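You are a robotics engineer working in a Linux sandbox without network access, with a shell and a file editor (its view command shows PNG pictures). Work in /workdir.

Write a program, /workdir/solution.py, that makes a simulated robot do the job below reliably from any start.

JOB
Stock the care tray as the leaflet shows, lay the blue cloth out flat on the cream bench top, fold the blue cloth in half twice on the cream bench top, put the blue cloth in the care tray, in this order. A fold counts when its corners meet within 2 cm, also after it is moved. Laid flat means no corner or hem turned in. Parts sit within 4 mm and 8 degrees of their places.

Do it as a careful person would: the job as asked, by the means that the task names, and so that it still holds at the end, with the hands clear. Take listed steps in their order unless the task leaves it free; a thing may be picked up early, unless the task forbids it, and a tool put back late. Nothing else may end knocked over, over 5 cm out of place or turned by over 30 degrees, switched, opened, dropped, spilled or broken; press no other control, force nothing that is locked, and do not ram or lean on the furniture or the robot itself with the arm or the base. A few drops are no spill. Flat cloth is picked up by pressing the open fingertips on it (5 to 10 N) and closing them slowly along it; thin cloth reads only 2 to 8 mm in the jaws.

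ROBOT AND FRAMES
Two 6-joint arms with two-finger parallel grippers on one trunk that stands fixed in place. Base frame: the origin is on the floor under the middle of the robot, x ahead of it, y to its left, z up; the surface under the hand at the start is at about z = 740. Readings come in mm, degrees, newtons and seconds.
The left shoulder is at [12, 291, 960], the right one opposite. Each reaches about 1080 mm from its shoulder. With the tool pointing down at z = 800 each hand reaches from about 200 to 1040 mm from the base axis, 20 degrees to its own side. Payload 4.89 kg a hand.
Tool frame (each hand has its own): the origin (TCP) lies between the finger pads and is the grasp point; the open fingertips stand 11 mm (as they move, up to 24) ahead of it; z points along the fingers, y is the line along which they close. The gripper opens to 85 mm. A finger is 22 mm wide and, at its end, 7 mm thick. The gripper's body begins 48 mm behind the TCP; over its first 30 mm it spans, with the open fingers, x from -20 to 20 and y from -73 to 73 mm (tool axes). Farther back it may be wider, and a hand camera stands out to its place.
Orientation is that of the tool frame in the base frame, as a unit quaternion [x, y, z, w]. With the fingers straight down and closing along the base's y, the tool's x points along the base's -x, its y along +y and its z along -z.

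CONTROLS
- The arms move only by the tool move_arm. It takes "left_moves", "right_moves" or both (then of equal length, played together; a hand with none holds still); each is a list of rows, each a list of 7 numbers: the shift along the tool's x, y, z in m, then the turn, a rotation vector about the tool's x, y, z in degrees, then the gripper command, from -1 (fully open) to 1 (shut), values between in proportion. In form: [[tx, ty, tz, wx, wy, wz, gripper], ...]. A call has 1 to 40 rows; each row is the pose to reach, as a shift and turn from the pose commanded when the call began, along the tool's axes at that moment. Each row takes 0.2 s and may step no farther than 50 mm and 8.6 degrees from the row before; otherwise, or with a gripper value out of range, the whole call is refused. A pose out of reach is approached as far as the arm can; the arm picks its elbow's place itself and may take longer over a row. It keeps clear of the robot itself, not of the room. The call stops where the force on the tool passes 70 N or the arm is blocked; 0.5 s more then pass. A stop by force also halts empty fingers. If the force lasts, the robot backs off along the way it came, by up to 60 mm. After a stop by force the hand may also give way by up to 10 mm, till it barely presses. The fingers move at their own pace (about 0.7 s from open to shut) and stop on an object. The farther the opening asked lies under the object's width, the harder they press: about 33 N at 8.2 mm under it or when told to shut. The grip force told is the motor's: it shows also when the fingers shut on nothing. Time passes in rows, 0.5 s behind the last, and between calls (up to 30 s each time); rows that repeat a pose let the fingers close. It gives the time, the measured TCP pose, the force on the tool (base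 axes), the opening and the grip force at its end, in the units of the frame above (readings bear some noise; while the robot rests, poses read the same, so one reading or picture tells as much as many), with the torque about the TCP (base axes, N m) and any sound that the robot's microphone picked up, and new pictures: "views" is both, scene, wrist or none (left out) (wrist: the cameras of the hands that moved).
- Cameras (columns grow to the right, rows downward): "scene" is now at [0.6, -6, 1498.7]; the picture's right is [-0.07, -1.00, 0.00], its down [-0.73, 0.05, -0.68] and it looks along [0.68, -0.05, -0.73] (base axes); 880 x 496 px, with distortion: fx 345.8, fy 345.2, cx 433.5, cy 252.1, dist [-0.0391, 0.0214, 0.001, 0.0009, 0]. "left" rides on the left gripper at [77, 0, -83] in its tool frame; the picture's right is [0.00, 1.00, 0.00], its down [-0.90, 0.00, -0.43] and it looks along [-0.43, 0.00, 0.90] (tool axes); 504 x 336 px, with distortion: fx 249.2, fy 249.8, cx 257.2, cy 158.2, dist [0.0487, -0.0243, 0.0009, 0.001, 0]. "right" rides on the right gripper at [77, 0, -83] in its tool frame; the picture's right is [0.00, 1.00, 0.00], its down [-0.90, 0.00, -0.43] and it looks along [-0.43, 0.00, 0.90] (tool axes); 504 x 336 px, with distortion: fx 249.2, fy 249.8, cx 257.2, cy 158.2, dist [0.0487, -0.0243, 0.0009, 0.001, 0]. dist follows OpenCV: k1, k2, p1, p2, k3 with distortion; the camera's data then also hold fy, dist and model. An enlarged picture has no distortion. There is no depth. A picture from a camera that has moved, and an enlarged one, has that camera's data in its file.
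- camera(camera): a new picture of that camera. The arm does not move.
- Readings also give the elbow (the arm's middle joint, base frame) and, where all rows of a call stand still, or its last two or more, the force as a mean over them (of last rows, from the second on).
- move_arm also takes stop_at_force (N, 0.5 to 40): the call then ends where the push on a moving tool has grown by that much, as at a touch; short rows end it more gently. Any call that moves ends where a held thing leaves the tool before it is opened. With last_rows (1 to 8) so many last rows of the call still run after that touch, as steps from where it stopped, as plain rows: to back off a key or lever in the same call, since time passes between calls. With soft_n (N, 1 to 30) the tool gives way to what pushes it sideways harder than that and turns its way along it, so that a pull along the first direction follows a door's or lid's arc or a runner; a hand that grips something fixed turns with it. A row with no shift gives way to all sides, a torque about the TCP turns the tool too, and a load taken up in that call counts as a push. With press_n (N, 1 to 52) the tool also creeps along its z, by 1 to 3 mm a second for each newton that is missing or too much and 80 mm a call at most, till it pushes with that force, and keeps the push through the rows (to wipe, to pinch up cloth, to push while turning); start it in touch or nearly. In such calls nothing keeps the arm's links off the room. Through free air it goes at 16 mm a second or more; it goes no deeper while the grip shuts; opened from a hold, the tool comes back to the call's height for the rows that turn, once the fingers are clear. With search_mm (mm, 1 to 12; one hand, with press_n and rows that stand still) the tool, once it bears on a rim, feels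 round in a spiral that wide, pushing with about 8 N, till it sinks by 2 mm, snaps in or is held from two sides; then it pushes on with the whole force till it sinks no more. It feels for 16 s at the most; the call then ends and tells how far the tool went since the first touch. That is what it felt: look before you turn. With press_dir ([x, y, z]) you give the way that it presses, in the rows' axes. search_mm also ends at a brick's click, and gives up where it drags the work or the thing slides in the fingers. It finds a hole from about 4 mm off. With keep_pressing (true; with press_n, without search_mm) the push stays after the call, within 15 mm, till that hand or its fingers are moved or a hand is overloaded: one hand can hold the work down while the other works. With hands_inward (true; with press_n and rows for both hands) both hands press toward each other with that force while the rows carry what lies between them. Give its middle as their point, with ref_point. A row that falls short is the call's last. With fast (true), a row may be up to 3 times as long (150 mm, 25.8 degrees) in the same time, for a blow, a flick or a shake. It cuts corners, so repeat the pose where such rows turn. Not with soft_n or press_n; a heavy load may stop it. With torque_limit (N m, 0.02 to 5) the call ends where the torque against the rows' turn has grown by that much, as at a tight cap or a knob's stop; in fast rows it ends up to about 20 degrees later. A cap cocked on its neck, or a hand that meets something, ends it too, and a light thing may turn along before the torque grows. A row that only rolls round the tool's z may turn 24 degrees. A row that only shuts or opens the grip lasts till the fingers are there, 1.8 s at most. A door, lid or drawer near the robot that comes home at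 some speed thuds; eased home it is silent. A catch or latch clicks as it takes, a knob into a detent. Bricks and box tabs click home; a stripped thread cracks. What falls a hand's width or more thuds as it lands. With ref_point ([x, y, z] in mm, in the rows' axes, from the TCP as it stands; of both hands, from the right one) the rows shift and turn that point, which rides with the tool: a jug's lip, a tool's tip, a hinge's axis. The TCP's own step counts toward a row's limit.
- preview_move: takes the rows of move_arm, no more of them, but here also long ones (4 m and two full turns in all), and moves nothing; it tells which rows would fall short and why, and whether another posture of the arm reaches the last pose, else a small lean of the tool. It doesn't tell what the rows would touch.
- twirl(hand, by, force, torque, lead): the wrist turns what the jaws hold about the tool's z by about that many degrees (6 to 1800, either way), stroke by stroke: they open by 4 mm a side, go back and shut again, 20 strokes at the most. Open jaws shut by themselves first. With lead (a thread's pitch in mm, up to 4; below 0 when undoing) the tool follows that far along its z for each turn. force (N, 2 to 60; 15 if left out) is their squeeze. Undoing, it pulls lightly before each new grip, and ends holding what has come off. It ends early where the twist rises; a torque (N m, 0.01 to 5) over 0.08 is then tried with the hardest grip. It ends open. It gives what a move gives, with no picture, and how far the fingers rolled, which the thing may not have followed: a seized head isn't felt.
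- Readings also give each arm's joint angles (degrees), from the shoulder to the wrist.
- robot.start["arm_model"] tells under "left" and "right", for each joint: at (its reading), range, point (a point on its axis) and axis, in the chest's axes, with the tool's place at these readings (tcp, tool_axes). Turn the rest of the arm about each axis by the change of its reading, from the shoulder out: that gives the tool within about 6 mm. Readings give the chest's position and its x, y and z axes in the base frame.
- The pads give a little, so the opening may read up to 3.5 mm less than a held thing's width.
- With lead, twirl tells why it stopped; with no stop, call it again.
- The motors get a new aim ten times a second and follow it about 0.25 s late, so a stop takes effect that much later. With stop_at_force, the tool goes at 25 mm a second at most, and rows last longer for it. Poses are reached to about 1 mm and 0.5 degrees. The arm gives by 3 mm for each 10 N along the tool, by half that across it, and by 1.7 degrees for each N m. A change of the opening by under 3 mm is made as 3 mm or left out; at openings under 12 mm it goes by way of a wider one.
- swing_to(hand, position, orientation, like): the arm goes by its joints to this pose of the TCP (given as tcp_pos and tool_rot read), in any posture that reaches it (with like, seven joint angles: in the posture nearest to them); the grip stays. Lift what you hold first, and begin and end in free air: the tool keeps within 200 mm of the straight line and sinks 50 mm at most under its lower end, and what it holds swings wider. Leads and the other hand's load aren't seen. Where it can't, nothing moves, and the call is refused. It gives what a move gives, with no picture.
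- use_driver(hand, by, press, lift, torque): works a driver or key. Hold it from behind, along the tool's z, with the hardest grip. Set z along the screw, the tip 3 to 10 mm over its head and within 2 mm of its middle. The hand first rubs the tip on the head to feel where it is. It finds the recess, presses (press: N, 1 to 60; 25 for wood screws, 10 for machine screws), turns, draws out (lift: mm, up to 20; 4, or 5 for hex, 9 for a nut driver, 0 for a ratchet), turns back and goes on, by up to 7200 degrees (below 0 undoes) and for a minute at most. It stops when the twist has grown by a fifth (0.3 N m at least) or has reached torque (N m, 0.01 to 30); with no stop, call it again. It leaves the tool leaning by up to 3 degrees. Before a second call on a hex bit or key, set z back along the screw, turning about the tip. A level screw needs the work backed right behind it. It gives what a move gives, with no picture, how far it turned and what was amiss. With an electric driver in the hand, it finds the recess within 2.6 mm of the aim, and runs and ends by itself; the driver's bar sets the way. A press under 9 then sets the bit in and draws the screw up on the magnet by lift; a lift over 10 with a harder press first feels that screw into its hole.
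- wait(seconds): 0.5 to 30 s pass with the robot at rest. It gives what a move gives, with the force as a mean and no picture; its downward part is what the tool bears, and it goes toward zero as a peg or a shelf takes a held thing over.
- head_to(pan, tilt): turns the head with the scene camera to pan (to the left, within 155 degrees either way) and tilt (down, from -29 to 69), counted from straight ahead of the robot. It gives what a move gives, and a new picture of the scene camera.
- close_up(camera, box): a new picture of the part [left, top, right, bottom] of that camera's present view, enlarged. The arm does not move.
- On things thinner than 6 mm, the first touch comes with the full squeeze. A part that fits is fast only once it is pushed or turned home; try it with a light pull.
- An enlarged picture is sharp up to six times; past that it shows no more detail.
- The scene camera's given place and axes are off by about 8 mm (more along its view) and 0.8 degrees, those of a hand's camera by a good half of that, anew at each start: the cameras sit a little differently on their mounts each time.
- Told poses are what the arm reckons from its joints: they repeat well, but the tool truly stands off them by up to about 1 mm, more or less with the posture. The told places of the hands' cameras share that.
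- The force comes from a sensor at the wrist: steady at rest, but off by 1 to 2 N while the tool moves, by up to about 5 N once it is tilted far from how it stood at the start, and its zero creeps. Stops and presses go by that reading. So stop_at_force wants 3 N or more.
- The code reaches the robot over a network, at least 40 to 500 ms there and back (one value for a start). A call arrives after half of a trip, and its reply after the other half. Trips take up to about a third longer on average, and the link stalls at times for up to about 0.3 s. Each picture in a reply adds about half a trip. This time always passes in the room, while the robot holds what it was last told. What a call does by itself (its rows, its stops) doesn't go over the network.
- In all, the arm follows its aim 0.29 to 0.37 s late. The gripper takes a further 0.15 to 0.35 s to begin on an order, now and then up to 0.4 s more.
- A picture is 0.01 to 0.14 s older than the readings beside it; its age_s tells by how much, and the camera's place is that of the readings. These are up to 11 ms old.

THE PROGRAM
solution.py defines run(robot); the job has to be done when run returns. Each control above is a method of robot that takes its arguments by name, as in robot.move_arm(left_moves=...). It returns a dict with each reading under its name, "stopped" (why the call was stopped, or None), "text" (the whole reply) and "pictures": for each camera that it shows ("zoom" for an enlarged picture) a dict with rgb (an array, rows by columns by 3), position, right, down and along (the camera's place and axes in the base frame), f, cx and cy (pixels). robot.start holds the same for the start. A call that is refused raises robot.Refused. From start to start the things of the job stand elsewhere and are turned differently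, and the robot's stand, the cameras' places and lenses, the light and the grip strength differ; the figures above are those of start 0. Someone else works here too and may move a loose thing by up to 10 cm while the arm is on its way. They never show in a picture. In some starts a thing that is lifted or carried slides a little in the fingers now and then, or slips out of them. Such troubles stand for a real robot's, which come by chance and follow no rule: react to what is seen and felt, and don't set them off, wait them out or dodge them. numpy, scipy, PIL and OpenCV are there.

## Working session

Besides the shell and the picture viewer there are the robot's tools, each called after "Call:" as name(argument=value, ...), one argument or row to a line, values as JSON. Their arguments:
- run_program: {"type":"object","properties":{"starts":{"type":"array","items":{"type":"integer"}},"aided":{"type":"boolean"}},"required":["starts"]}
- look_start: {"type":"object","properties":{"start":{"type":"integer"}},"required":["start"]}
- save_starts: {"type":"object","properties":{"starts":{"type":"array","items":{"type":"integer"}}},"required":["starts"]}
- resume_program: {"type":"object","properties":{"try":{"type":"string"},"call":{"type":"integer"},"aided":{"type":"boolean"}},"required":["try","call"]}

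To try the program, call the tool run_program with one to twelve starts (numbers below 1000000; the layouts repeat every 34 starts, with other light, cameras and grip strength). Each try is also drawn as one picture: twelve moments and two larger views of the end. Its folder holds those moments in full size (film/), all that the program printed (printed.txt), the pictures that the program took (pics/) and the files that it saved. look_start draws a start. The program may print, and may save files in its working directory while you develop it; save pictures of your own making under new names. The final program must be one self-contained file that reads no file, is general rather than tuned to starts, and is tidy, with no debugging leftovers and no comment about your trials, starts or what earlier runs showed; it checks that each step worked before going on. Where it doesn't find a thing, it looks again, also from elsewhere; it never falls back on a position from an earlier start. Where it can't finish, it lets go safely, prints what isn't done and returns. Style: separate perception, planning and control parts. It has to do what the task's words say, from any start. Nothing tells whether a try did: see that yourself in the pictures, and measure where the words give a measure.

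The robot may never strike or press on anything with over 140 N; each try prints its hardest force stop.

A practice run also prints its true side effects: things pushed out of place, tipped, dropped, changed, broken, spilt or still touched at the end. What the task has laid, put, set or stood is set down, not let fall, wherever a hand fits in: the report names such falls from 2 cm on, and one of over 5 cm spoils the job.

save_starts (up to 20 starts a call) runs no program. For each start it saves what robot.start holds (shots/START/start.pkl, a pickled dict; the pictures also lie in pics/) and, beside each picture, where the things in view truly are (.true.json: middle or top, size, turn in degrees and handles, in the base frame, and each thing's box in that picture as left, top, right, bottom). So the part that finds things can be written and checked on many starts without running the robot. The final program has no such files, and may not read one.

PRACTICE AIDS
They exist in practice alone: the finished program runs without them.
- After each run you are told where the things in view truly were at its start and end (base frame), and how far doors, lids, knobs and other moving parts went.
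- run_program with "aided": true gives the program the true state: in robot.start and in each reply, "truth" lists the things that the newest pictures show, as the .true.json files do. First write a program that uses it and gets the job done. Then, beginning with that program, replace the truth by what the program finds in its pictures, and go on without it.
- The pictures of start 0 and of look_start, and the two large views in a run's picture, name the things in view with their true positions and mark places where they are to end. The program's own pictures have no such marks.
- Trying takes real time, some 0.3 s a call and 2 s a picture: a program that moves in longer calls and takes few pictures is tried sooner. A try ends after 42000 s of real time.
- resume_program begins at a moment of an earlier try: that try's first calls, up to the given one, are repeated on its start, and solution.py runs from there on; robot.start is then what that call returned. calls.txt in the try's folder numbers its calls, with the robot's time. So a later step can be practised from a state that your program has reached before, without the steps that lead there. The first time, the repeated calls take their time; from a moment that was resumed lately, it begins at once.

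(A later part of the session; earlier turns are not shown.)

```bash
cd /workdir && cat src/a_geometry.py src/b_things.py src/c_view.py
```

```text
"""Stock the care tray, spread the cloth, fold it twice and lay it in the tray.

Parts: geometry, knowledge of the things, perception, planning, control, steps of the job.
Lengths are in mm and angles in degrees, in the robot's base frame.
"""
import itertools
import math
from collections import namedtuple

import cv2
import numpy as np
from scipy import ndimage
from scipy.spatial.transform import Rotation


# ======================================================================================
# Geometry
# ======================================================================================

UP = np.array([0.0, 0.0, 1.0])
HANDS = ("left", "right")
OTHER = {"left": "right", "right": "left"}
Pose = namedtuple("Pose", "p R")


class Trouble(Exception):
    """A step could not be done."""


class Botched(Trouble):
    """The cloth has to be spread out anew."""


def norm(v):
    return float(np.linalg.norm(v))


def unit(v):
    return np.asarray(v, float) / max(norm(v), 1e-9)


def at(p, z=0.0):
    """The point over p at height z."""
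    return np.array([p[0], p[1], z], float)


def apart(p, q):
    """Distance as seen from above."""
    return math.hypot(p[0] - q[0], p[1] - q[1])


def heading(angle):
    return np.array([math.cos(math.radians(angle)), math.sin(math.radians(angle)), 0.0])


def direction(yaw, rise):
    return heading(yaw) * math.cos(math.radians(rise)) + UP * math.sin(math.radians(rise))


def rise_of(v):
    return math.degrees(math.atan2(v[2], math.hypot(v[0], v[1])))


def bearing(v):
    return math.degrees(math.atan2(v[1], v[0]))


def wrap(angle):
    return (angle + 180.0) % 360.0 - 180.0


def cross(a, b):
    return np.array([a[1] * b[2] - a[2] * b[1], a[2] * b[0] - a[0] * b[2], a[0] * b[1] - a[1] * b[0]])


def rotation(vector):
    """Matrix of a rotation vector given in degrees."""
    return cv2.Rodrigues(np.radians(np.asarray(vector, float)))[0]


def rotation_vector(R):
    return Rotation.from_matrix(R).as_rotvec(degrees=True)


def tool_axes(yaw, pitch=0.0):
    """Fingers down, the hand facing yaw with its camera behind; pitch swings the fingers toward yaw."""
    face, c, s = heading(yaw), math.cos(math.radians(pitch)), math.sin(math.radians(pitch))
    return np.column_stack([-c * face - s * UP, heading(yaw + 90), s * face - c * UP])


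def leaned(R, toward, angle):
    """R with the fingers swung by angle toward a bearing."""
    return rotation(heading(toward - 90) * angle) @ R


def yaw_of(R):
    return bearing(R[:, 1]) - 90.0


def ring(centre, radius, count):
    """Points of a level circle and their outward directions."""
    angles = np.arange(count) * 2 * math.pi / count
    outward = np.column_stack([np.cos(angles), np.sin(angles), np.zeros(count)])
    return centre + radius * outward, outward


# ======================================================================================
# The things of the job
# ======================================================================================

# bands: (from height, to height, radius at the lower end, at the upper end, colour);
# hole: its place in the tray; hold: height of the grasp; label: lower and upper end of its white field, and the angle that it spans.
Kind = namedtuple("Kind", "name radius height bands hole hold label")

LEAFLET_ORDER = (
    Kind("worktop oil bottle", 20.0, 106.0,
         ((0, 77, 20, 20, "brown"), (77, 91, 20, 10, "brown"), (91, 106, 10.5, 10.5, "black")),
         (105.0, 78.0), 65.0, (30, 50, 153)),
    Kind("wood soap bottle", 16.0, 98.0,
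         ((0, 72, 16, 16, "green"), (72, 83, 16, 10, "green"), (83, 98, 10.5, 10.5, "white")),
         (105.0, 26.0), 58.0, (30, 51, 153)),
    Kind("beeswax jar", 24.0, 52.0,
         ((0, 39, 23.5, 23.5, "gold"), (39, 52, 24, 24, "gold")), (105.0, -31.0), 51.0, (7, 23, 149)),
    Kind("touch-up stick", 10.5, 70.0,
         ((0, 50, 10.5, 10.5, "red"), (50, 70, 10.5, 10.5, "red")), (79.0, -87.0), 60.0, None),
    Kind("touch-up pen", 7.0, 72.0,
         ((0, 52, 7, 7, "white"), (52, 72, 7, 7, "black")), (131.0, -87.0), 62.0, None),
)

BENCH_Z = 740.0
BENCH_WIDTH, BENCH_DEPTH = 1300.0, 800.0


class Placed:
    """Something that stands on the bench: u runs along its yaw, v to the left of that."""

    def __init__(self, centre, yaw):
        self.centre, self.yaw = np.array(centre, float), float(yaw)
        self.axes = np.array([heading(yaw), heading(yaw + 90), UP])

    def point(self, u, v, height=0.0):
        return self.centre + np.array([u, v, height], float) @ self.axes

    def local(self, points):
        return (np.asarray(points, float) - self.centre) @ self.axes.T

    def box_distance(self, points, low, high):
        """Distance from a box given in own axes; negative inside."""
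        local = self.local(points)
        out = np.maximum(np.array(low) - local, local - np.array(high))
        return np.linalg.norm(np.maximum(out, 0), axis=-1) + np.minimum(out.max(-1), 0)


def moved_with(poses, before, after):
    """The poses, as they lie to a thing that has been moved."""
    turn = after.axes.T @ before.axes
    return [Pose(after.point(*before.local(pose.p)), turn @ pose.R) for pose in poses]


class Bench(Placed):
    """Placed by the middle of its front edge."""

    def inset(self, points):
        """How far the points lie inside the top's edges."""
        local = self.local(points)
        return np.minimum(np.minimum(local[..., 0], BENCH_DEPTH - local[..., 0]),
                          BENCH_WIDTH / 2 - abs(local[..., 1]))

    def distance(self, points):
        return self.box_distance(points, (0, -BENCH_WIDTH, -BENCH_Z), (BENCH_DEPTH, BENCH_WIDTH, 0))


class Leaflet(Placed):
    """Placed by the middle of its foot; it leans back toward its yaw."""
    WIDTH, LENGTH, LEAN = 420.0, 297.0, 27.0
    # Its pictures: across, up the sheet, half width, half height, and how brown they are.
    PICTURES = ((153, 190, 36, 16, 1.0), (51, 190, 36, 16, 0.5), (-51, 190, 36, 16, 0.5), (-153, 195, 48, 35, 0.55),
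                (153, 70, 48, 33, 0.5), (51, 72, 46, 30, 0.5), (-51, 70, 36, 16, 1.0), (-153, 64, 45, 33, 1.1))

    @classmethod
    def pattern(cls):
        """Points of the sheet and round it in own axes, and how brown each is."""
        across, up = np.mgrid[-250:251:12.5, -20:290:12.5].reshape(2, -1)
        brown = sum(shade * ((abs(across - v) <= width) & (abs(up - h) <= height))
                    for v, h, width, height, shade in cls.PICTURES)
        lean = math.radians(cls.LEAN)
        return np.column_stack([up * math.sin(lean), across, up * math.cos(lean)]), brown

    def distance(self, points):
        lean, local = math.radians(self.LEAN), self.local(points)
        before = local[..., 2] * math.sin(lean) - local[..., 0] * math.cos(lean)
        return np.maximum(before, self.box_distance(points, (0, -self.WIDTH / 2, -50), (200, self.WIDTH / 2, 275)))


class Tray(Placed):
    """u runs from the open compartment to the block with the holes."""
    HALF = (155.0, 112.0)
    WALL, RIM, BLOCK_TOP, FLOOR = 8.0, 40.0, 30.0, 6.0
    BLOCK_FROM, PLAY = 55.0, 1.0

    def hole(self, kind, height=BLOCK_TOP):
        return self.point(*kind.hole, height)

    def compartment(self):
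        return self.point((self.BLOCK_FROM - self.HALF[0] + self.WALL) / 2, 0, self.FLOOR)

    def footprint_distance(self, points):
        return self.box_distance(points, (-self.HALF[0], -self.HALF[1], -1e3), (*self.HALF, 1e3))

    def holds(self, points):
        """Whether all the points lie over the compartment."""
        return bool((self.footprint_distance(points) < 2 - self.WALL).all() and (self.local(points)[:, 0] < self.BLOCK_FROM + 2).all())

    def support(self, points):
        """Height over the bench of what lies under the points."""
        block = self.local(points)[..., 0] > self.BLOCK_FROM
        return np.where(self.footprint_distance(points) < 0, np.where(block, self.BLOCK_TOP, self.FLOOR), 0.0)

    def distance(self, points):
        (u, v), wall = self.HALF, self.WALL
        boxes = (((self.BLOCK_FROM, -v, -50), (u, v, self.BLOCK_TOP)), ((-u, -v, -50), (wall - u, v, self.RIM)),
                 ((-u, -v, -50), (self.BLOCK_FROM, wall - v, self.RIM)),
                 ((-u, v - wall, -50), (self.BLOCK_FROM, v, self.RIM)))
        return np.min([self.box_distance(points, *box) for box in boxes], 0)

    @classmethod
    def outline(cls, empty):
        """Points on the top edges in own axes, their outward directions, and which are rims of holes."""
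        points, outward, rims = [], [], []
        for kind in empty:
            rim = ring(np.array([*kind.hole, cls.BLOCK_TOP]), kind.radius + cls.PLAY, 32)
            points += list(rim[0])
            outward += list(rim[1])
            rims += [True] * 32
        (u, v), edges = cls.HALF, []
        for side in (-1, 1):
            for inset in (0, cls.WALL):
                edges.append(((25 - u, side * (v - inset), cls.RIM), (40, side * (v - inset), cls.RIM), (0, side, 0)))
            edges.append(((65, side * v, cls.BLOCK_TOP), (u - 10, side * v, cls.BLOCK_TOP), (0, side, 0)))
        edges += [((inset - u, 25 - v, cls.RIM), (inset - u, v - 25, cls.RIM), (-1, 0, 0)) for inset in (0, cls.WALL)]
        edges.append(((u, 10 - v, cls.BLOCK_TOP), (u, v - 10, cls.BLOCK_TOP), (1, 0, 0)))
        for first, last, direction in edges:
            points += list(np.linspace(first, last, 16))
            outward += [direction] * 16
            rims += [False] * 16
        return np.array(points), np.array(outward, float), np.array(rims)


CLOTH_SIDE = 290.0


# ======================================================================================
# Perception
# ======================================================================================

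class View:
    """A picture with its camera. mount corrects the told camera: turn, then shift, in its own axes."""

    def __init__(self, picture, camera, mount):
        self.camera = camera
        self.rgb = np.asarray(picture["rgb"], np.float32)
        self.told = Pose(np.array(picture["position"], float),
                         np.column_stack([picture["right"], picture["down"], picture["along"]]))
        self.focal = np.array([picture["f"], picture.get("fy", picture["f"])], float)
        self.middle = np.array([picture["cx"], picture["cy"]], float)
        self.dist = np.array(picture["dist"], float) if picture.get("dist") is not None else np.zeros(5)
        self.size = np.array(self.rgb.shape[1::-1])
        self.unhidden = np.ones(self.rgb.shape[:2], np.float32)
        self.remount(mount)

    def hide(self, spheres):
        """Marks the parts of the picture that show the robot, given as spheres."""
        for *centre, radius in spheres:
            depth = (centre - self.eye) @ self.axes[:, 2]
            if depth > max(3 * radius, 0.5 * norm(centre - self.eye)):
                size = (radius + 3) * self.focal[0] / depth
                cv2.circle(self.unhidden, tuple(int(value) for value in self.project(centre)), int(size), 0, -1)
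        return self

    def remount(self, mount):
        self.eye = self.told.p + self.told.R @ mount[3:]
        self.axes = self.told.R @ rotation(mount[:3])

    def project(self, points):
        local = (np.asarray(points, float) - self.eye) @ self.axes
        depth = np.maximum(local[..., 2], 1.0)
        x, y = local[..., 0] / depth, local[..., 1] / depth
        if self.dist.any():
            k1, k2, p1, p2, k3 = self.dist
            r = np.minimum(x * x + y * y, 3.0)
            gain = 1 + r * (k1 + r * (k2 + r * k3))
            x, y = (x * gain + 2 * p1 * x * y + p2 * (r + 2 * x * x),
                    y * gain + p1 * (r + 2 * y * y) + 2 * p2 * x * y)
        return np.stack([x, y], -1) * self.focal + self.middle

    def rays(self, pixels):
        flat = (np.asarray(pixels, float).reshape(-1, 2) - self.middle) / self.focal
        if self.dist.any():
            flat = cv2.undistortPoints(flat[:, None], np.eye(3), self.dist)[:, 0]
        return np.column_stack([flat, np.ones(len(flat))]) @ self.axes.T

    def onto(self, pixels, z):
        """Where the rays through the pixels meet the level plane at z."""
        rays = self.rays(pixels)
        return self.eye + rays * ((z - self.eye[2]) / rays[:, 2])[:, None]

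    def _read(self, layer, points, outside):
        pixels = self.project(points).astype(np.float32)
        sheet = pixels.reshape(-1, pixels.shape[-2], 2) if pixels.ndim > 1 else pixels.reshape(1, 1, 2)
        seen = cv2.remap(layer, sheet, None, cv2.INTER_LINEAR, borderValue=(outside,) * 3)
        return seen.reshape(pixels.shape[:-1] + layer.shape[2:])

    def colours(self, points):
        """Colours seen at an array of points, NaN outside the picture."""
        return self._read(self.rgb, points, np.nan)

    def shows(self, points):
        return self._read(self.unhidden, points, 0.0) > 0.5


class Plan:
    """A level grid for redrawing pictures as seen from above: rows run along x, columns along y."""

    def __init__(self, low, high, z, step):
        self.low, self.z, self.step = np.array(low[:2], float), z, step
        x, y = np.arange(low[0], high[0], step), np.arange(low[1], high[1], step)
        self.points = np.stack(np.broadcast_arrays(x[:, None], y[None, :], float(z)), -1)

    @classmethod
    def around(cls, centre, half, z, step):
        return cls(np.array(centre[:2]) - half, np.array(centre[:2]) + half, z, step)

    def place(self, cells):
        cells = np.asarray(cells, float)
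        return np.concatenate([self.low + cells * self.step, np.full(cells.shape[:-1] + (1,), self.z)], -1)

    def cell(self, points):
        return (np.asarray(points, float)[..., :2] - self.low) / self.step

    def read(self, layer, points, outside=0.0):
        cells = np.moveaxis(self.cell(points), -1, 0)
        return ndimage.map_coordinates(np.asarray(layer, np.float32), cells, order=1, cval=outside)


def tones(rgb):
    return np.log(rgb + 8.0)


def find_edges(view, points, outward, reach, brighter_outside=False):
    """The clearest change of colour within reach of each point, along its outward direction.

    Returns the pixels and the heights of the steps found there; 0 where nothing is seen."""
    pace = min(0.25, reach / 12)
    shifts = np.arange(-reach - 1.0, reach + 1.0 + pace / 2, pace)
    profile = tones(view.colours(points[:, None] + shifts[:, None] * outward[:, None]))
    slope = ndimage.gaussian_filter1d(profile, 0.45 / pace, axis=1, order=1, mode="nearest") / pace
    steps = slope.mean(2) if brighter_outside else np.sqrt((slope ** 2).mean(2))
    steps = np.nan_to_num(steps)
    rows = np.arange(len(points))
    best = np.argmax(steps * np.exp(-0.5 * (shifts / reach) ** 2), 1).clip(1, len(shifts) - 2)
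    before, peak, after = steps[rows, best - 1], steps[rows, best], steps[rows, best + 1]
    between = np.clip(0.5 * (after - before) / np.maximum(2 * peak - before - after, 1e-6), -1, 1)
    found = points + (shifts[best] + between * pace)[:, None] * outward
    return view.project(found), np.where(np.isnan(profile).any((1, 2)), 0.0, peak)


def robust_step(design, offsets, weights, trust, moved, tolerances):
    """The change of parameters that explains most of the offsets; trust holds moved plus the change near zero."""
    change = np.zeros(len(trust))
    for tolerance in tolerances:
        scale = np.sqrt(weights) / (1 + ((offsets - design @ change) / tolerance) ** 2)
        change = np.linalg.lstsq(np.vstack([design * scale[:, None], np.diag(trust)]),
                                 np.r_[offsets * scale, -moved * trust], rcond=None)[0]
    return change
```

```bash
cd /workdir && cat src/e_items.py
```

```text
# An item's place: the middle of its bottom and the direction from there to its top.
Item = namedtuple("Item", "kind foot axis")


def colour_maps(view, reference, kind):
    shade = shades(cv2.GaussianBlur(view.rgb, (0, 0), 0.8), reference)
    return {colour: likeness(shade, colour).astype(np.float32) * view.unhidden
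            for colour in {band[4] for band in kind.bands} | {"white"}}


def item_scores(view, maps, kind, feet, axis):
    """How well the item's colours are seen, and no more of them beside it, for each of the feet."""
    def seen(colour, points):
        pixels = view.project(points).astype(np.float32)
        return ndimage.map_coordinates(maps[colour], pixels.T[::-1], order=0, cval=0.0)

    sight = view.eye - (feet + axis * kind.height / 2)
    across = sight - np.outer(sight @ axis, axis)
    sideways = np.linalg.norm(across, axis=1)
    toward = across / np.maximum(sideways, 1.0)[:, None]
    side = np.cross(axis, toward)
    slant = np.clip((sideways - kind.radius) / np.linalg.norm(sight, axis=1) * 5 - 1, 0, 1)
    facing = np.clip(sight @ axis / np.linalg.norm(sight, axis=1) * 2.5, 0, 1)
    inside, beside = [], []
    top, top_radius, top_colour = feet + axis * kind.height, kind.bands[-1][3], kind.bands[-1][4]
    telling = {"white": 0.4}
    weight = facing * telling.get(top_colour, 1.0)
    for way in (toward, -toward, side, -side):
        inside.append((seen(top_colour, top + 0.6 * top_radius * way), weight))
    for way, share in ((-toward, 2.0), (side, 1.0), (-side, 1.0)):
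        beside.append((seen(top_colour, top + (top_radius + 5) * way), weight * share))
    for low, high, low_radius, high_radius, colour in kind.bands:
        radius = (low_radius + high_radius) / 2
        weight = telling.get(colour, 1.0) * np.maximum(slant, low_radius != high_radius)
        for height in np.linspace(low, high, 2 + int((high - low) / 13))[:-1] + min(7.0, (high - low) / 4):
            middle = feet + axis * height
            labelled = kind.label and kind.label[0] - 6 < height < kind.label[1] + 12
            for sign in (-1, 1):
                surface = middle + radius * (0.85 * toward + 0.5 * sign * side)
                inside.append((np.maximum(seen(colour, surface), 0.6 * seen("white", surface) if labelled else 0),
                               weight * (0.4 if labelled else 1.0)))
                beside.append((seen(colour, middle + sign * (max(low_radius, high_radius) + 5) * side), weight))
    own, spill = (sum(value * weight for value, weight in part) / (sum(weight for _, weight in part) + 1e-6)
                  for part in (inside, beside))
    return own * (1 - spill)


def spot_item(views, references, kind, middles, axes):
    """The score and the item for the best of the offered middles and axes."""
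    pixels = views[0].project(middles)
    middles = middles[((pixels > 0) & (pixels < views[0].size)).all(1)]
    maps = [colour_maps(view, reference, kind) for view, reference in zip(views, references)]
    best = (0.0, None)
    for axis in axes if len(middles) else ():
        feet = middles - axis * kind.height / 2
        scores = np.mean([item_scores(view, each, kind, feet, axis) for view, each in zip(views, maps)], 0)
        if scores.max() > best[0]:
            best = (float(scores.max()), Item(kind, feet[np.argmax(scores)], axis))
    return best


def postures(kind, places):
    """Middles and axes for an item that stands on the places, for one that lies on them, and for one that leans."""
    yaws = range(0, 360, 15)
    yield places + UP * kind.height / 2, [UP]
    yield places + UP * kind.radius, [heading(yaw) for yaw in yaws]
    yield (np.vstack([places * (1, 1, 0) + UP * (BENCH_Z + height) for height in range(22, 60, 6)]),
           [direction(yaw, rise) for yaw in yaws for rise in (-42, -28, -14, 14, 28, 42, 56, 70)])


def item_contour(item, eye):
    """Points on the item's outline as seen from the eye, with the directions across that outline."""
    kind, foot, axis = item
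    level = float((eye - foot) @ axis)
    across = eye - foot - level * axis
    toward = unit(across)
    side = cross(axis, toward)
    points, normals = [], []

    def rim(height, radius, near):
        edge = math.acos(min(radius / max(norm(across), 1.0), 1.0))
        for angle in np.linspace(-0.8, 0.8, 17) * (edge if near else math.pi - edge) + (0 if near else math.pi):
            radial = math.cos(angle) * toward + math.sin(angle) * side
            points.append(foot + axis * height + radial * radius)
            normal = unit(cross(cross(axis, radial), points[-1] - eye))
            normals.append(normal if normal @ radial > 0 else -normal)

    for low, high, radius, high_radius, _ in kind.bands:
        if radius == high_radius and norm(across) > 1.5 * radius:
            near = radius / norm(across)
            for sign in (-1, 1):
                radial = near * toward + sign * math.sqrt(1 - near * near) * side
                for height in np.linspace(low + 3, high - 3, 3 + int((high - low) / 6)):
                    points.append(foot + axis * height + radial * radius)
                    normals.append(radial)
    first, last = kind.bands[0], kind.bands[-1]
    rim(kind.height - 0.5, last[3] - 0.4, level < kind.height)
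    if norm(across) > 1.5 * kind.radius:
        rim(0.7, first[2] - 0.4, level > 0)
        if last[4] != first[4]:
            rim(last[0], last[2], True)
    return np.array(points), np.array(normals)


def contour_offsets(view, item, reach, above):
    """Points of the item's outline above a height, their normals, how far off the edges are, and their steps."""
    points, normals = item_contour(item, view.eye)
    points, normals = points[points[:, 2] > above], normals[points[:, 2] > above]
    pixels, steps = find_edges(view, points, normals, reach)
    rays = view.rays(pixels)
    rays *= (((points - view.eye) * rays).sum(1) / (rays * rays).sum(1))[:, None]
    return points, normals, ((view.eye + rays - points) * normals).sum(1), steps


def fit_item(views, item, shift, tilt, above=0.0):
    """Fits the item's outline above a height. shift and tilt, by the base's axes, say how far it may be from the guess.

    Returns the item and the share of its outline that was found."""
    trust = 0.3 / np.r_[shift, np.radians(tilt) * np.ones(3)]
    moved = np.zeros(6)
    for reach in (5.0, 3.0, 1.5, 1.0):
        seen = [contour_offsets(view, item, reach, above) for view in views]
        points, normals, offsets, steps = map(np.concatenate, zip(*seen))
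        middle = item.foot + item.axis * item.kind.hold
        design = np.hstack([normals, np.cross(points - middle, normals)])
        clear = np.clip(steps / 0.06, 0, 1) * (steps > 0.012)
        change = robust_step(design, offsets, clear, trust, moved, reach * np.array([2.0, 1.0, 0.5, 0.25, 0.25]))
        moved += change
        axis = unit(rotation(np.degrees(change[3:])) @ item.axis)
        item = Item(item.kind, middle + change[:3] - axis * item.kind.hold, axis)
    return item, float(np.mean((abs(offsets - design @ change) < 0.6) & (steps > 0.012)))


def middle_of(item):
    return item.foot + item.axis * item.kind.height / 2


def upright(item):
    return rise_of(item.axis) > 82


def locate_item(views, references, guess, middles):
    """The item near the guess or with one of the middles, and the share of its outline that is seen."""
    kind, yaw, rise = guess.kind, bearing(guess.axis), rise_of(guess.axis)
    if upright(guess):
        axes, freedom = [UP], ((6, 6, 0.2), 0.1)
    elif abs(rise) < 5 or len(views) == 1:
        axes, freedom = [direction(yaw + turn, rise) for turn in range(-12, 13, 4)], ((6, 6, 0.2), (0.3, 0.3, 10))
    else:
        axes = [direction(yaw + turn, rise + more) for turn in range(-12, 13, 6) for more in range(-10, 11, 5)]
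        middles, freedom = np.vstack([middles + UP * height for height in range(-6, 7, 3)]), ((6, 6, 6), 10)
    best = (None, 0.0)
    for start in filter(None, (guess, spot_item(views, references, kind, middles, axes)[1])):
        sight = unit(at(start.foot - views[0].eye if upright(start) else start.axis))
        fits = [fit_item(views, start._replace(foot=start.foot + shift * sight), *freedom) for shift in (0, -6, 6, -12, 12)]
        for item, share in sorted(fits, key=lambda fit: -fit[1]):
            if share > best[1] and spot_item(views, references, kind, middle_of(item)[None], [item.axis])[0] > 0.2:
                best = (item, share)
    return best


def label_votes(view, reference, item):
    """For each degree round the item: up to +1 where this view shows its label, down to -1 where its bare body."""
    kind = item.kind
    _, outward = ring(item.foot, kind.radius, 360)
    heights = np.linspace(*kind.label[:2], 14)
    shade = shades(view.colours(item.foot + kind.radius * outward + heights[:, None, None] * UP), reference)
    colourless = np.exp(-0.5 * ((shade[..., 1] / 0.08) ** 2 + (shade[..., 2] / 0.14) ** 2))
    white = np.nan_to_num(colourless * np.interp(shade[..., 0], (-0.72, -0.52), (0, 1)))
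    squarely = outward @ unit(view.eye - item.foot - UP * heights.mean())
    return (2 * np.percentile(white, 85, axis=0) - 1) * np.clip(squarely * 4 - 0.6, 0, 1)


def label_bearing(kind, votes):
    """The middle of the label, or None while the votes leave it open."""
    fits = ndimage.convolve1d(votes, np.ones(kind.label[2]), mode="wrap")
    best = int(np.argmax(fits))
    rival = fits[abs(wrap(np.arange(360) - best)) > 12].max()
    return float(best) if fits[best] > rival + 2 else None


def item_skin(view, item):
    """Colours of the item's side that faces the camera, by height and angle."""
    kind, foot, axis = item
    toward = unit(cross(cross(axis, view.eye - foot), axis))
    heights, angles = np.arange(1.0, kind.height), np.radians(np.arange(-36, 37, 6))
    radii = np.interp(heights, [z for band in kind.bands for z in band[:2]], [r for band in kind.bands for r in band[2:4]])
    outward = np.outer(np.cos(angles), toward) + np.outer(np.sin(angles), cross(axis, toward))
    return tones(view.colours(foot + heights[:, None, None] * axis + radii[:, None, None] * outward))


def item_slide(view, item, skin):
    """How far the item has slid along its axis, away from its top, since its skin was seen."""
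    slides, errors = np.arange(-10.0, 40.0), []
    for slide in slides:
        change = item_skin(view, Item(item.kind, item.foot - slide * item.axis, item.axis)) - skin
        errors.append(np.nanmean(abs(change - np.nanmedian(change))))
    return float(slides[np.nanargmin(errors)])
```

```bash
cd /workdir && cat src/p_stock.py
```

```text
# ======================================================================================
# The steps of the job
# ======================================================================================

class Survey:
    """Finds the things and keeps the world up to date."""

    def __init__(self, control):
        self.control, self.world, self.references = control, control.world, {}

    def reference(self, view):
        if view.camera not in self.references:
            self.references[view.camera] = bench_colour(view)
        return bench_colour_in(view, self.references[view.camera])

    def first_look(self):
        control, world = self.control, self.world
        control.rest()
        world.bench = find_bench(control.turn_head((720, 0, BENCH_Z)))
        view = control.turn_head(world.bench.point(250, -100))
        world.leaflet = find_leaflet(view, world.bench, self.reference(view))
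        self.find_tray()
        self.calibrate()
        view = control.look("scene")
        world.bench = find_bench(view)
        world.leaflet = find_leaflet(view, world.bench, self.reference(view))

    def find_tray(self):
        """From the head, and from other angles of the head if it is not seen at once."""
        control, world = self.control, self.world
        for aside in (None, -300, 300):
            view = control.look("scene") if aside is None else control.turn_head(world.bench.point(250, aside))
            rough = spot_tray(view, world.bench, self.reference(view))
            if rough is None:
                continue
            close = control.enlarge(view, rough.centre, 200)
            if not world.empty_holes():
                yaw = rough.yaw if abs(wrap(rough.yaw - world.tray.yaw)) < 90 else rough.yaw + 180
                world.tray = Tray(rough.centre, yaw)
                return
            score, tray = max((match_holes(close, Tray(rough.centre, rough.yaw + turn), world.empty_holes(), 25, 7)
                               for turn in (0, 180)), key=lambda match: match[0])
            if score > 0.3:
                world.tray = fit_tray([close], [tray], world.empty_holes(), control.mounts)[0]
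                return
        raise Trouble("the care tray was not found")

    def calibrate(self):
        """Finds how the cameras sit on their mounts from several views of the tray."""
        control, world = self.control, self.world
        tray, views, guesses = world.tray, [], []
        corners = [tray.point(u, v, 35) for u in (-155, 155) for v in (-112, 112)]
        for hand in HANDS:
            arm = control.arms[hand]
            target = tray.point(45, 0, 35)
            facing = bearing(target - arm.base)
            for turn, distance, sight in ((-85, 290, (-18, 0)), (-40, 400, (-15, 20)), (0, 250, (-18, 0)),
                                          (0, 430, (-30, 0)), (40, 400, (-15, -20)), (85, 290, (-18, 0))):
                pose = arm.viewpoint(target, distance, facing + turn, sight)
                if pose is None or pose.p[2] < BENCH_Z + 150 or control.travel(hand, pose, FULL_OPENING):
                    continue
                whole = control.look(hand)
                view = control.enlarge(whole, corners, 12)
                score, guess = match_holes(view, tray, LEAFLET_ORDER, 40, 4)
                if score > 0.3:
                    views.append(view)
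                    guesses.append(guess)
                if distance > 420 or hand not in self.references:
                    self.references[hand] = bench_colour(whole)
            control.rest([hand])
        cameras = [hand for hand in HANDS if sum(view.camera == hand for view in views) >= 2]
        if not cameras:
            raise Trouble("the hand cameras did not see the care tray")
        world.tray, control.mounts, _ = fit_tray(views, guesses, LEAFLET_ORDER, control.mounts, cameras)
        close = control.look_closely("scene", corners, 20)
        guess = match_holes(close, tray, LEAFLET_ORDER, 25, 4)[1]
        control.mounts = fit_tray([close], [guess], LEAFLET_ORDER, control.mounts, ["scene"], world.tray)[1]

    def spot_items(self, view, kinds, plan):
        """Notes those of the kinds that the view shows upright on the bench."""
        for kind in kinds:
            middles = self.world.resting_places(plan, kind) + UP * kind.height / 2
            score, item = spot_item([view], [self.reference(view)], kind, middles, [UP])
            if score > 0.5:
                self.world.items[kind] = item

    def find_items(self):
        """Looks over the bench round the tray from the head."""
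        control, world = self.control, self.world
        whole = control.look("scene")
        cloth = spot_cloth(whole, self.reference(whole), world.bench)
        world.heap = None if cloth is None else cloth[::15] + UP * 5
        middle = world.bench.local(world.tray.centre)[1]
        corners = [world.bench.point(u, middle + v, z) for u in (0, 560) for v in (-560, 260) for z in (0, 110)]
        view = control.enlarge(whole, corners)
        self.spot_items(view, world.empty_holes(), Plan(np.min(corners, 0), np.max(corners, 0), BENCH_Z, 3.5))

    def overlook(self, target, distance=380, sights=(-25, -5)):
        """Brings a hand's camera over the target. Returns that hand, or None."""
        control = self.control
        for hand in sorted(HANDS, key=lambda hand: apart(control.arms[hand].base, target)):
            arm = control.arms[hand]
            for sight in sights:
                pose = arm.viewpoint(target, distance, bearing(target - arm.base), (sight, 0))
                if pose:
                    control.rest([OTHER[hand]])
                    if not control.travel(hand, pose, FULL_OPENING):
                        return hand
        return None

    def search(self, kind, last_seen):
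        """Looks for an item, in any posture: first where it was last, then all over the bench."""
        control, world = self.control, self.world
        across = world.bench.local(world.tray.centre)[1]
        targets = [world.bench.point(u, across + v) for v in (-270, 0, -500, 230) for u in (350, 140)]
        for target in ([] if last_seen is None else [at(last_seen, BENCH_Z)]) + targets:
            hand = world.bench.inset(target) > -100 and self.overlook(target, sights=(-14, -28, -5))
            if not hand:
                continue
            whole, places = control.look(hand), world.resting_places(Plan.around(target, 210, BENCH_Z, 3.5), kind, True)
            score, guess = max((spot_item([whole], [self.reference(whole)], kind, *posture)
                                for posture in itertools.islice(postures(kind, places), 2)), key=lambda each: each[0])
            note("search", kind.name, score, guess and (guess.foot, guess.axis))
            item = score > 0.2 and self.examine(hand, whole, guess)
            if item:
                world.items[kind] = item
                return item
        return None

    def examine(self, hand, whole, guess):
        """Looks from both sides at what a view shows of an item, to tell how it rests. None if it is not there."""
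        control, arm, kind, middle = self.control, self.control.arms[hand], guess.kind, middle_of(guess)
        views = [control.enlarge(whole, middle, 85)]
        for aside in (24, -24):
            pose = arm.viewpoint(middle, 330, bearing(middle - arm.base), (-16, aside))
            if pose and not control.travel(hand, pose, FULL_OPENING):
                views.append(control.look_closely(hand, middle, 85))
        references, found = [self.reference(view) for view in views], []
        places = self.world.resting_places(Plan.around(middle, 45, BENCH_Z, 3.5), kind, True, -1e3)
        for posture, likelihood in zip(postures(kind, places), (1.0, 1.0, 0.85)):
            score, rough = spot_item(views, references, kind, *posture)
            if score > 0.2:
                middles = Plan.around(middle_of(rough), 10, middle_of(rough)[2], 2.0).points.reshape(-1, 3)
                item, share = locate_item(views, references, rough, middles)
                t = truth(kind.name); note("examine", len(views), score, share, item and (middle_of(item), bearing(item.axis), rise_of(item.axis)), t and item and (middle_of(item) - t["centre"], t["tilt"]))
                if share > 0.5:
                    found.append((likelihood * (share + 0.3 * score), item))
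        return max(found, key=lambda each: each[0])[1] if found else None

    def measure(self, hand, known, search, whole=None):
        """Measures an item within search of its known place. Returns the view, the item or None, and the share seen."""
        control, kind, middle = self.control, known.kind, middle_of(known)
        view = control.enlarge(whole or control.look(hand), [known.foot, known.foot + known.axis * kind.height],
                               search + kind.radius)
        places = self.world.resting_places(Plan.around(middle, search, BENCH_Z, 1.5), kind, True)
        item, share = locate_item([view], [self.reference(view)], known, places * (1, 1, 0) + UP * middle[2])
        t = truth(kind.name)
        note("measure", kind.name, share, item and (item.foot, item.axis), t and item and middle_of(item) - t["centre"])
        if item and upright(item):
            item = Item(kind, at(item.foot, known.foot[2]), UP)
        return view, item if share > (0.52 if upright(known) else 0.4) else None, share

    def check_tray(self, hand):
        """Measures the tray again from a hand near it, also if it has been moved. False if it is not seen."""
        control, world = self.control, self.world
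        whole, empty = control.look(hand), world.empty_holes()
        for guess in (world.tray, None):
            guess = guess or match_holes(whole, world.tray, empty, 120, 20)[1]
            view = control.enlarge(whole, [guess.point(u, v, 30) for u in (40, 155) for v in (-112, 112)], 10)
            tray, _, share = fit_tray([view], [guess], empty, control.mounts)
            t = truth("care tray")
            note("tray", share, tray.point(105, 0) - world.tray.point(105, 0), tray.yaw, t and (tray.centre - t["centre"], t["yaw"]))
            if share > 0.15:
                world.tray = tray
                return True
        return False

    def watch_tray(self, view):
        """Finds the stocked tray anew if the view shows that it has been moved. True if it had to."""
        control, world = self.control, self.world
        if tray_unmoved(view, self.reference(view), world.tray):
            return False
        control.rest()
        self.find_tray()
        hand = self.overlook(world.tray.centre, 420, (-8, -25))
        if hand:
            above = control.look(hand)
            world.tray = match_border(above, self.reference(above), world.tray)
        t = truth("care tray"); note("TRAY ANEW", world.tray.centre, world.tray.yaw, t and (t["centre"], t["yaw"]))
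        return True

    def glance_at_tray(self):
        """Follows the stocked tray from the head alone, while the hands are busy."""
        control, world = self.control, self.world
        known, view = world.tray, control.turn_head(world.tray.centre)
        if not tray_unmoved(view, self.reference(view), known):
            self.find_tray()
            view = control.look_closely("scene", world.tray.centre, 220)
            found = match_border(view, self.reference(view), world.tray)
            world.tray = found if apart(found.centre, known.centre) + 2 * abs(wrap(found.yaw - known.yaw)) > 18 else known
            t = truth("care tray"); note("TRAY GLANCE", found.centre, found.yaw, known.centre, known.yaw, t and (t["centre"], t["yaw"]))


class Handling:
    """Takes, carries and puts down the items."""

    def __init__(self, control, survey):
        self.control, self.survey, self.world = control, survey, control.world
        self.skin, self.last_seen = None, {}

    def take(self, hand, item, pose_for, opening):
        """Grips an item, measured once more from over it; pose_for gives the hand's pose for the item."""
        control, kind = self.control, item.kind
        pose = pose_for(item)
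        rise = max(kind.height * max(item.axis[2], 0) + item.foot[2] - pose.p[2], 0) + 45
        if control.travel(hand, Pose(pose.p + UP * rise, pose.R), opening):
            return False
        del self.world.items[kind]
        self.last_seen[kind] = item.foot
        _, seen, _ = self.survey.measure(hand, item, 20)
        if not seen or apart(seen.foot, item.foot) > 12:
            return False
        pose = pose_for(seen)
        control.move({hand: [Pose(pose.p + UP * (rise - 15), pose.R)]})
        if not control.move({hand: [pose]}, 15, stop_at_force=8):
            control.move({hand: [pose]})
            if self.close_on(hand, seen):
                self.skin = item_skin(self.look_at_load(hand), control.carried(hand))
                return True
        self.let_go(hand, kind, opening)
        return False

    def close_on(self, hand, item):
        control = self.control
        control.grip([hand], grip_width(item, control.pose(hand).R[:, 1]) - 9)
        note("grip", control.opening(hand), control.state[hand + "_grip_force"])
        pose = control.pose(hand)
        middle, axis = pose.R.T @ (middle_of(item) - pose.p) * (1, 0, 1), pose.R.T @ item.axis
        control.loads[hand] = Item(item.kind, middle - axis * item.kind.height / 2, axis)
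        return self.gripping(hand)

    def gripping(self, hand):
        control = self.control
        return (abs(control.opening(hand) - grip_width(control.loads[hand], (0, 1, 0)) + 1) < 3.5
                and control.state[hand + "_grip_force"] > 8)

    def look_at_load(self, hand):
        item = self.control.carried(hand)
        ends = [item.foot - item.axis * 35, item.foot + item.axis * item.kind.height]
        return self.control.look_closely(hand, ends, item.kind.radius + 8)

    def check_load(self, hand):
        """Looks how far the held item has slid in the fingers. None if it is gone."""
        control, load = self.control, self.control.loads[hand]
        self.last_seen[load.kind] = control.carried(hand).foot
        if not self.gripping(hand):
            note("LOST", control.opening(hand))
            return None
        slide = item_slide(self.look_at_load(hand), control.carried(hand), self.skin)
        t, known = truth(load.kind.name), control.carried(hand)
        if abs(slide) > 2: note(" held", slide, "true", t and (control.pose(hand).R.T @ (t["centre"] - middle_of(known)), t["tilt"], t["yaw"]))
        if abs(slide) > 2:
            control.loads[hand] = Item(load.kind, load.foot - slide * load.axis, load.axis)
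        return slide

    def carry(self, hand, goal):
        """Lifts the held item and takes it to the pose that goal gives. False if it is no longer held well."""
        control = self.control
        stopped = control.lift([hand], max(20.0, BENCH_Z + Tray.RIM + 14 - control.carried(hand).foot[2]), 15)
        slide = self.check_load(hand)
        if stopped or slide is None or slide > 12:
            return False
        stopped = control.travel(hand, goal(), pace=28)
        slide = self.check_load(hand)
        if stopped and slide is not None:
            stopped = control.travel(hand, goal(), pace=28)
        return slide is not None and not stopped

    def holding_over(self, hand, foot, axes):
        """The hand's pose that has the held item's foot at that place."""
        return Pose(foot - axes @ self.control.loads[hand].foot, axes)

    def put_down(self, hand):
        """Lowers what the hand holds till it rests, and lets go."""
        control = self.control
        item, now = control.carried(hand), control.pose(hand)
        self.last_seen[item.kind] = item.foot
        if self.gripping(hand):
            drop = item.foot[2] - BENCH_Z - (0 if upright(item) else item.kind.radius)
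            control.move({hand: [Pose(now.p - UP * (drop + 4), now.R)]}, 6, stop_at_force=4)
        self.let_go(hand, item.kind, grip_width(item, now.R[:, 1]) + 16)

    def let_go(self, hand, kind, opening=None):
        self.control.grip([hand], opening or open_for(kind))
        self.control.loads[hand] = None
        self.control.lift([hand], kind.height - kind.hold + 50)

    def take_upright(self, item, grasp):
        return self.take(grasp.hand, item, lambda seen: grasp_pose(seen.kind, seen.foot, grasp.yaw, grasp.pitch),
                         open_for(item.kind))

    def relay(self, item):
        """Moves an item that no hand can take to its hole from where it stands."""
        plan = plan_relay(self.control.arms, self.world, item)
        note("relay", plan)
        if plan:
            grasp, place = plan
            self.control.rest([OTHER[grasp.hand]])
            if self.take_upright(item, grasp):
                axes = tool_axes(grasp.seat_yaw, grasp.pitch)
                self.carry(grasp.hand, lambda: self.holding_over(grasp.hand, place + UP * 30, axes))
                self.put_down(grasp.hand)

    def right(self, item):
        """Stands a fallen item up, or at least moves it to where it can be stood up."""
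        plan = plan_righting(self.control.arms, self.world, item)
        note("righting", plan and (plan[0], plan[1].p, plan[1].R[:, 2], plan[2], plan[3].p, plan[3].R[:, 2]))
        if plan is None:
            return self.nudge(item)
        hand, take, opening, put = plan
        self.control.rest([OTHER[hand]])
        planned = Placed(middle_of(item), bearing(item.axis))
        if self.take(hand, item, lambda seen: moved_with([take], planned, Placed(middle_of(seen), bearing(seen.axis)))[0], opening):
            self.carry(hand, lambda: Pose(put.p + UP * 40, put.R))
            self.put_down(hand)

    def nudge(self, item):
        """Drags a fallen item away from what keeps the fingers from it."""
        control, plan = self.control, plan_nudge(self.control.arms, self.world, item)
        note("nudge", plan and (plan[0], plan[1], plan[2][0].p, plan[2][1].p - plan[2][0].p))
        if plan:
            hand, opening, (first, last) = plan
            control.rest([OTHER[hand]])
            if not control.travel(hand, Pose(first.p + UP * 45, first.R), opening):
                control.move({hand: [Pose(first.p - UP * 8, first.R)]}, 3, stop_at_force=3)
                now = control.pose(hand)
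                note("nudge at", now.p - first.p, control.force(hand))
                control.move({hand: [Pose(now.p + last.p - first.p, now.R)]}, 4, stop_at_force=10)
                note("nudge end", control.pose(hand).p - last.p, control.force(hand))
                control.lift([hand], 60, 15)
        self.last_seen[item.kind] = middle_of(self.world.items.pop(item.kind))


class Stocking(Handling):
    """Puts the items into their holes in the leaflet's order."""

    def run(self):
        self.survey.find_items()
        for kind in self.world.empty_holes():
            if kind not in self.world.items:
                self.survey.search(kind, None)
        for kind in self.world.empty_holes():
            if not any(self.attempt(kind) for _ in range(14)):
                raise Trouble(f"the {kind.name} is not in its hole")

    def attempt(self, kind):
        control, world = self.control, self.world
        item = world.items.get(kind) or self.survey.search(kind, self.last_seen.get(kind))
        if not item:
            raise Trouble(f"the {kind.name} was not found")
        if not upright(item):
            self.right(item)
            return False
        seat = world.tray.hole(kind, Tray.FLOOR)
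        plans = plan_grasps(control.arms, world, item, seat)
        if not plans:
            self.relay(item)
            return False
        hand = plans[0].hand
        control.rest([OTHER[hand]])
        label = self.inspect(hand, kind)
        if kind not in world.items:
            return False
        turn = None if label is None else wrap(world.tray.yaw - 90 - label)
        plans = plan_grasps({hand: control.arms[hand]}, world, world.items[kind], seat, turn)
        if not plans or not self.take_upright(world.items[kind], plans[0]):
            return False
        if not self.seat(kind, plans[0]) and not (apart(self.last_seen[kind], seat) < 15 and self.is_seated(hand, kind)):
            return False
        world.stocked.append(kind)
        if turn is not None:
            self.turn_label(kind, wrap(turn - (plans[0].seat_yaw - plans[0].yaw)))
        if not self.is_seated(hand, kind):
            world.stocked.remove(kind)
            self.last_seen[kind] = seat
        return kind in world.stocked

    def inspect(self, hand, kind):
        """Looks at an item and its neighbours from near by. Returns the bearing of its label, if it has one."""
        control, world = self.control, self.world
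        arm, sightings, label = control.arms[hand], [], None
        self.last_seen[kind] = foot = world.items[kind].foot
        for turn, sight in ((0, (-28, 0)), (0, (-5, 36)), (0, (-5, -36)), (70, (-5, 36)), (-70, (-5, -36))):
            pose = arm.viewpoint(foot + UP * 35, 290, bearing(foot - arm.base) + turn, sight)
            if pose is None or control.travel(hand, pose, FULL_OPENING):
                continue
            whole = control.look(hand)
            self.survey.spot_items(whole, world.empty_holes(), Plan.around(foot, 160, BENCH_Z, 2.5))
            view, item, share = self.survey.measure(hand, world.items[kind], 20, whole)
            if item:
                sightings = [each for each in sightings if apart(each[1].foot, item.foot) < 15] + [(share, item, view)]
                item = world.items[kind] = max(sightings, key=lambda each: each[0])[1]
                foot = item.foot
                if kind.label:
                    label = label_bearing(kind, sum(label_votes(view, self.survey.reference(view), item)
                                                    for _, _, view in sightings))
            if (item and (label is not None or not kind.label)) or (not sightings and sight[1]):
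                break
        if not sightings:
            del world.items[kind]
        note("label", label, truth(kind.name) and (truth(kind.name)["yaw"] - 90) % 360)
        return label

    def seat(self, kind, grasp):
        control, world, hand = self.control, self.world, grasp.hand
        axes = tool_axes(grasp.seat_yaw, grasp.pitch)

        def over(height):
            return self.holding_over(hand, world.tray.hole(kind, height), axes)

        if self.carry(hand, lambda: over(Tray.RIM + 14)):
            for attempt in range(3):
                self.survey.check_tray(hand)
                if apart(control.pose(hand).p, over(0).p) > 10 and control.travel(hand, over(Tray.RIM + 14), pace=28):
                    break
                for _ in range(2):
                    control.move({hand: [over(Tray.BLOCK_TOP + 4)]}, 15)
                control.move({hand: [over(Tray.FLOOR - 3)]}, 4, stop_at_force=5)
                note("down", control.pose(hand).p - over(Tray.FLOOR).p, control.force(hand))
                if attempt and control.pose(hand).p[2] > over(Tray.FLOOR + 8).p[2]:
                    control.play({hand: [control.pose(hand)] * 3}, press_n=8, search_mm=5,
                                 press_dir=(axes.T @ -UP).tolist())
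                    note("spiral", control.pose(hand).p - over(Tray.FLOOR).p, control.force(hand))
                if control.pose(hand).p[2] < over(Tray.FLOOR + 8).p[2]:
                    self.let_go(hand, kind)
                    return True
                control.lift([hand], 20)
                if self.check_load(hand) is None:
                    break
            if self.gripping(hand):
                place = world.roomy_places(control.pose(hand).p, kind)[0]
                control.travel(hand, self.holding_over(hand, place + UP * 30, axes), pace=28)
        self.put_down(hand)
        return False

    def is_seated(self, hand, kind):
        seated = Item(kind, self.world.tray.hole(kind, Tray.FLOOR), UP)
        view = self.control.look_closely(hand, [seated.foot, seated.foot + UP * kind.height], kind.radius + 15)
        item, share = fit_item([view], seated, (1, 1, 3), 0.7, BENCH_Z + Tray.BLOCK_TOP + 3)
        good = share > 0.55 and norm(item.foot - seated.foot) < 5.5
        if not good or share < 0.75: note("seated", share, item.foot - seated.foot, item.axis)
        return good

    def turn_label(self, kind, turn):
        """Turns a seated item in its hole, stroke by stroke, till its label faces as the tray's does."""
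        control, world = self.control, self.world
        seat = world.tray.hole(kind, Tray.FLOOR)
        for _ in range(4):
            stroke = abs(turn) > 4 and plan_stroke(control.arms, world, kind, turn)
            if not stroke:
                return
            hand, pitch, first, last = stroke
            note("stroke", stroke)
            control.rest([OTHER[hand]])
            if control.travel(hand, grasp_pose(kind, seat, first, pitch, kind.height - kind.hold + 35), open_for(kind)):
                return
            if not control.move({hand: [grasp_pose(kind, seat, first, pitch)]}, 15, stop_at_force=8):
                control.grip([hand], 2 * kind.radius - 5)
                count = math.ceil(abs(last - first) / 7.5)
                poses = [grasp_pose(kind, seat, yaw, pitch, 2) for yaw in np.linspace(first, last, count + 1)]
                control.play({hand: poses + [grasp_pose(kind, seat, last, pitch)]})
                turn -= last - first
            self.let_go(hand, kind)
```

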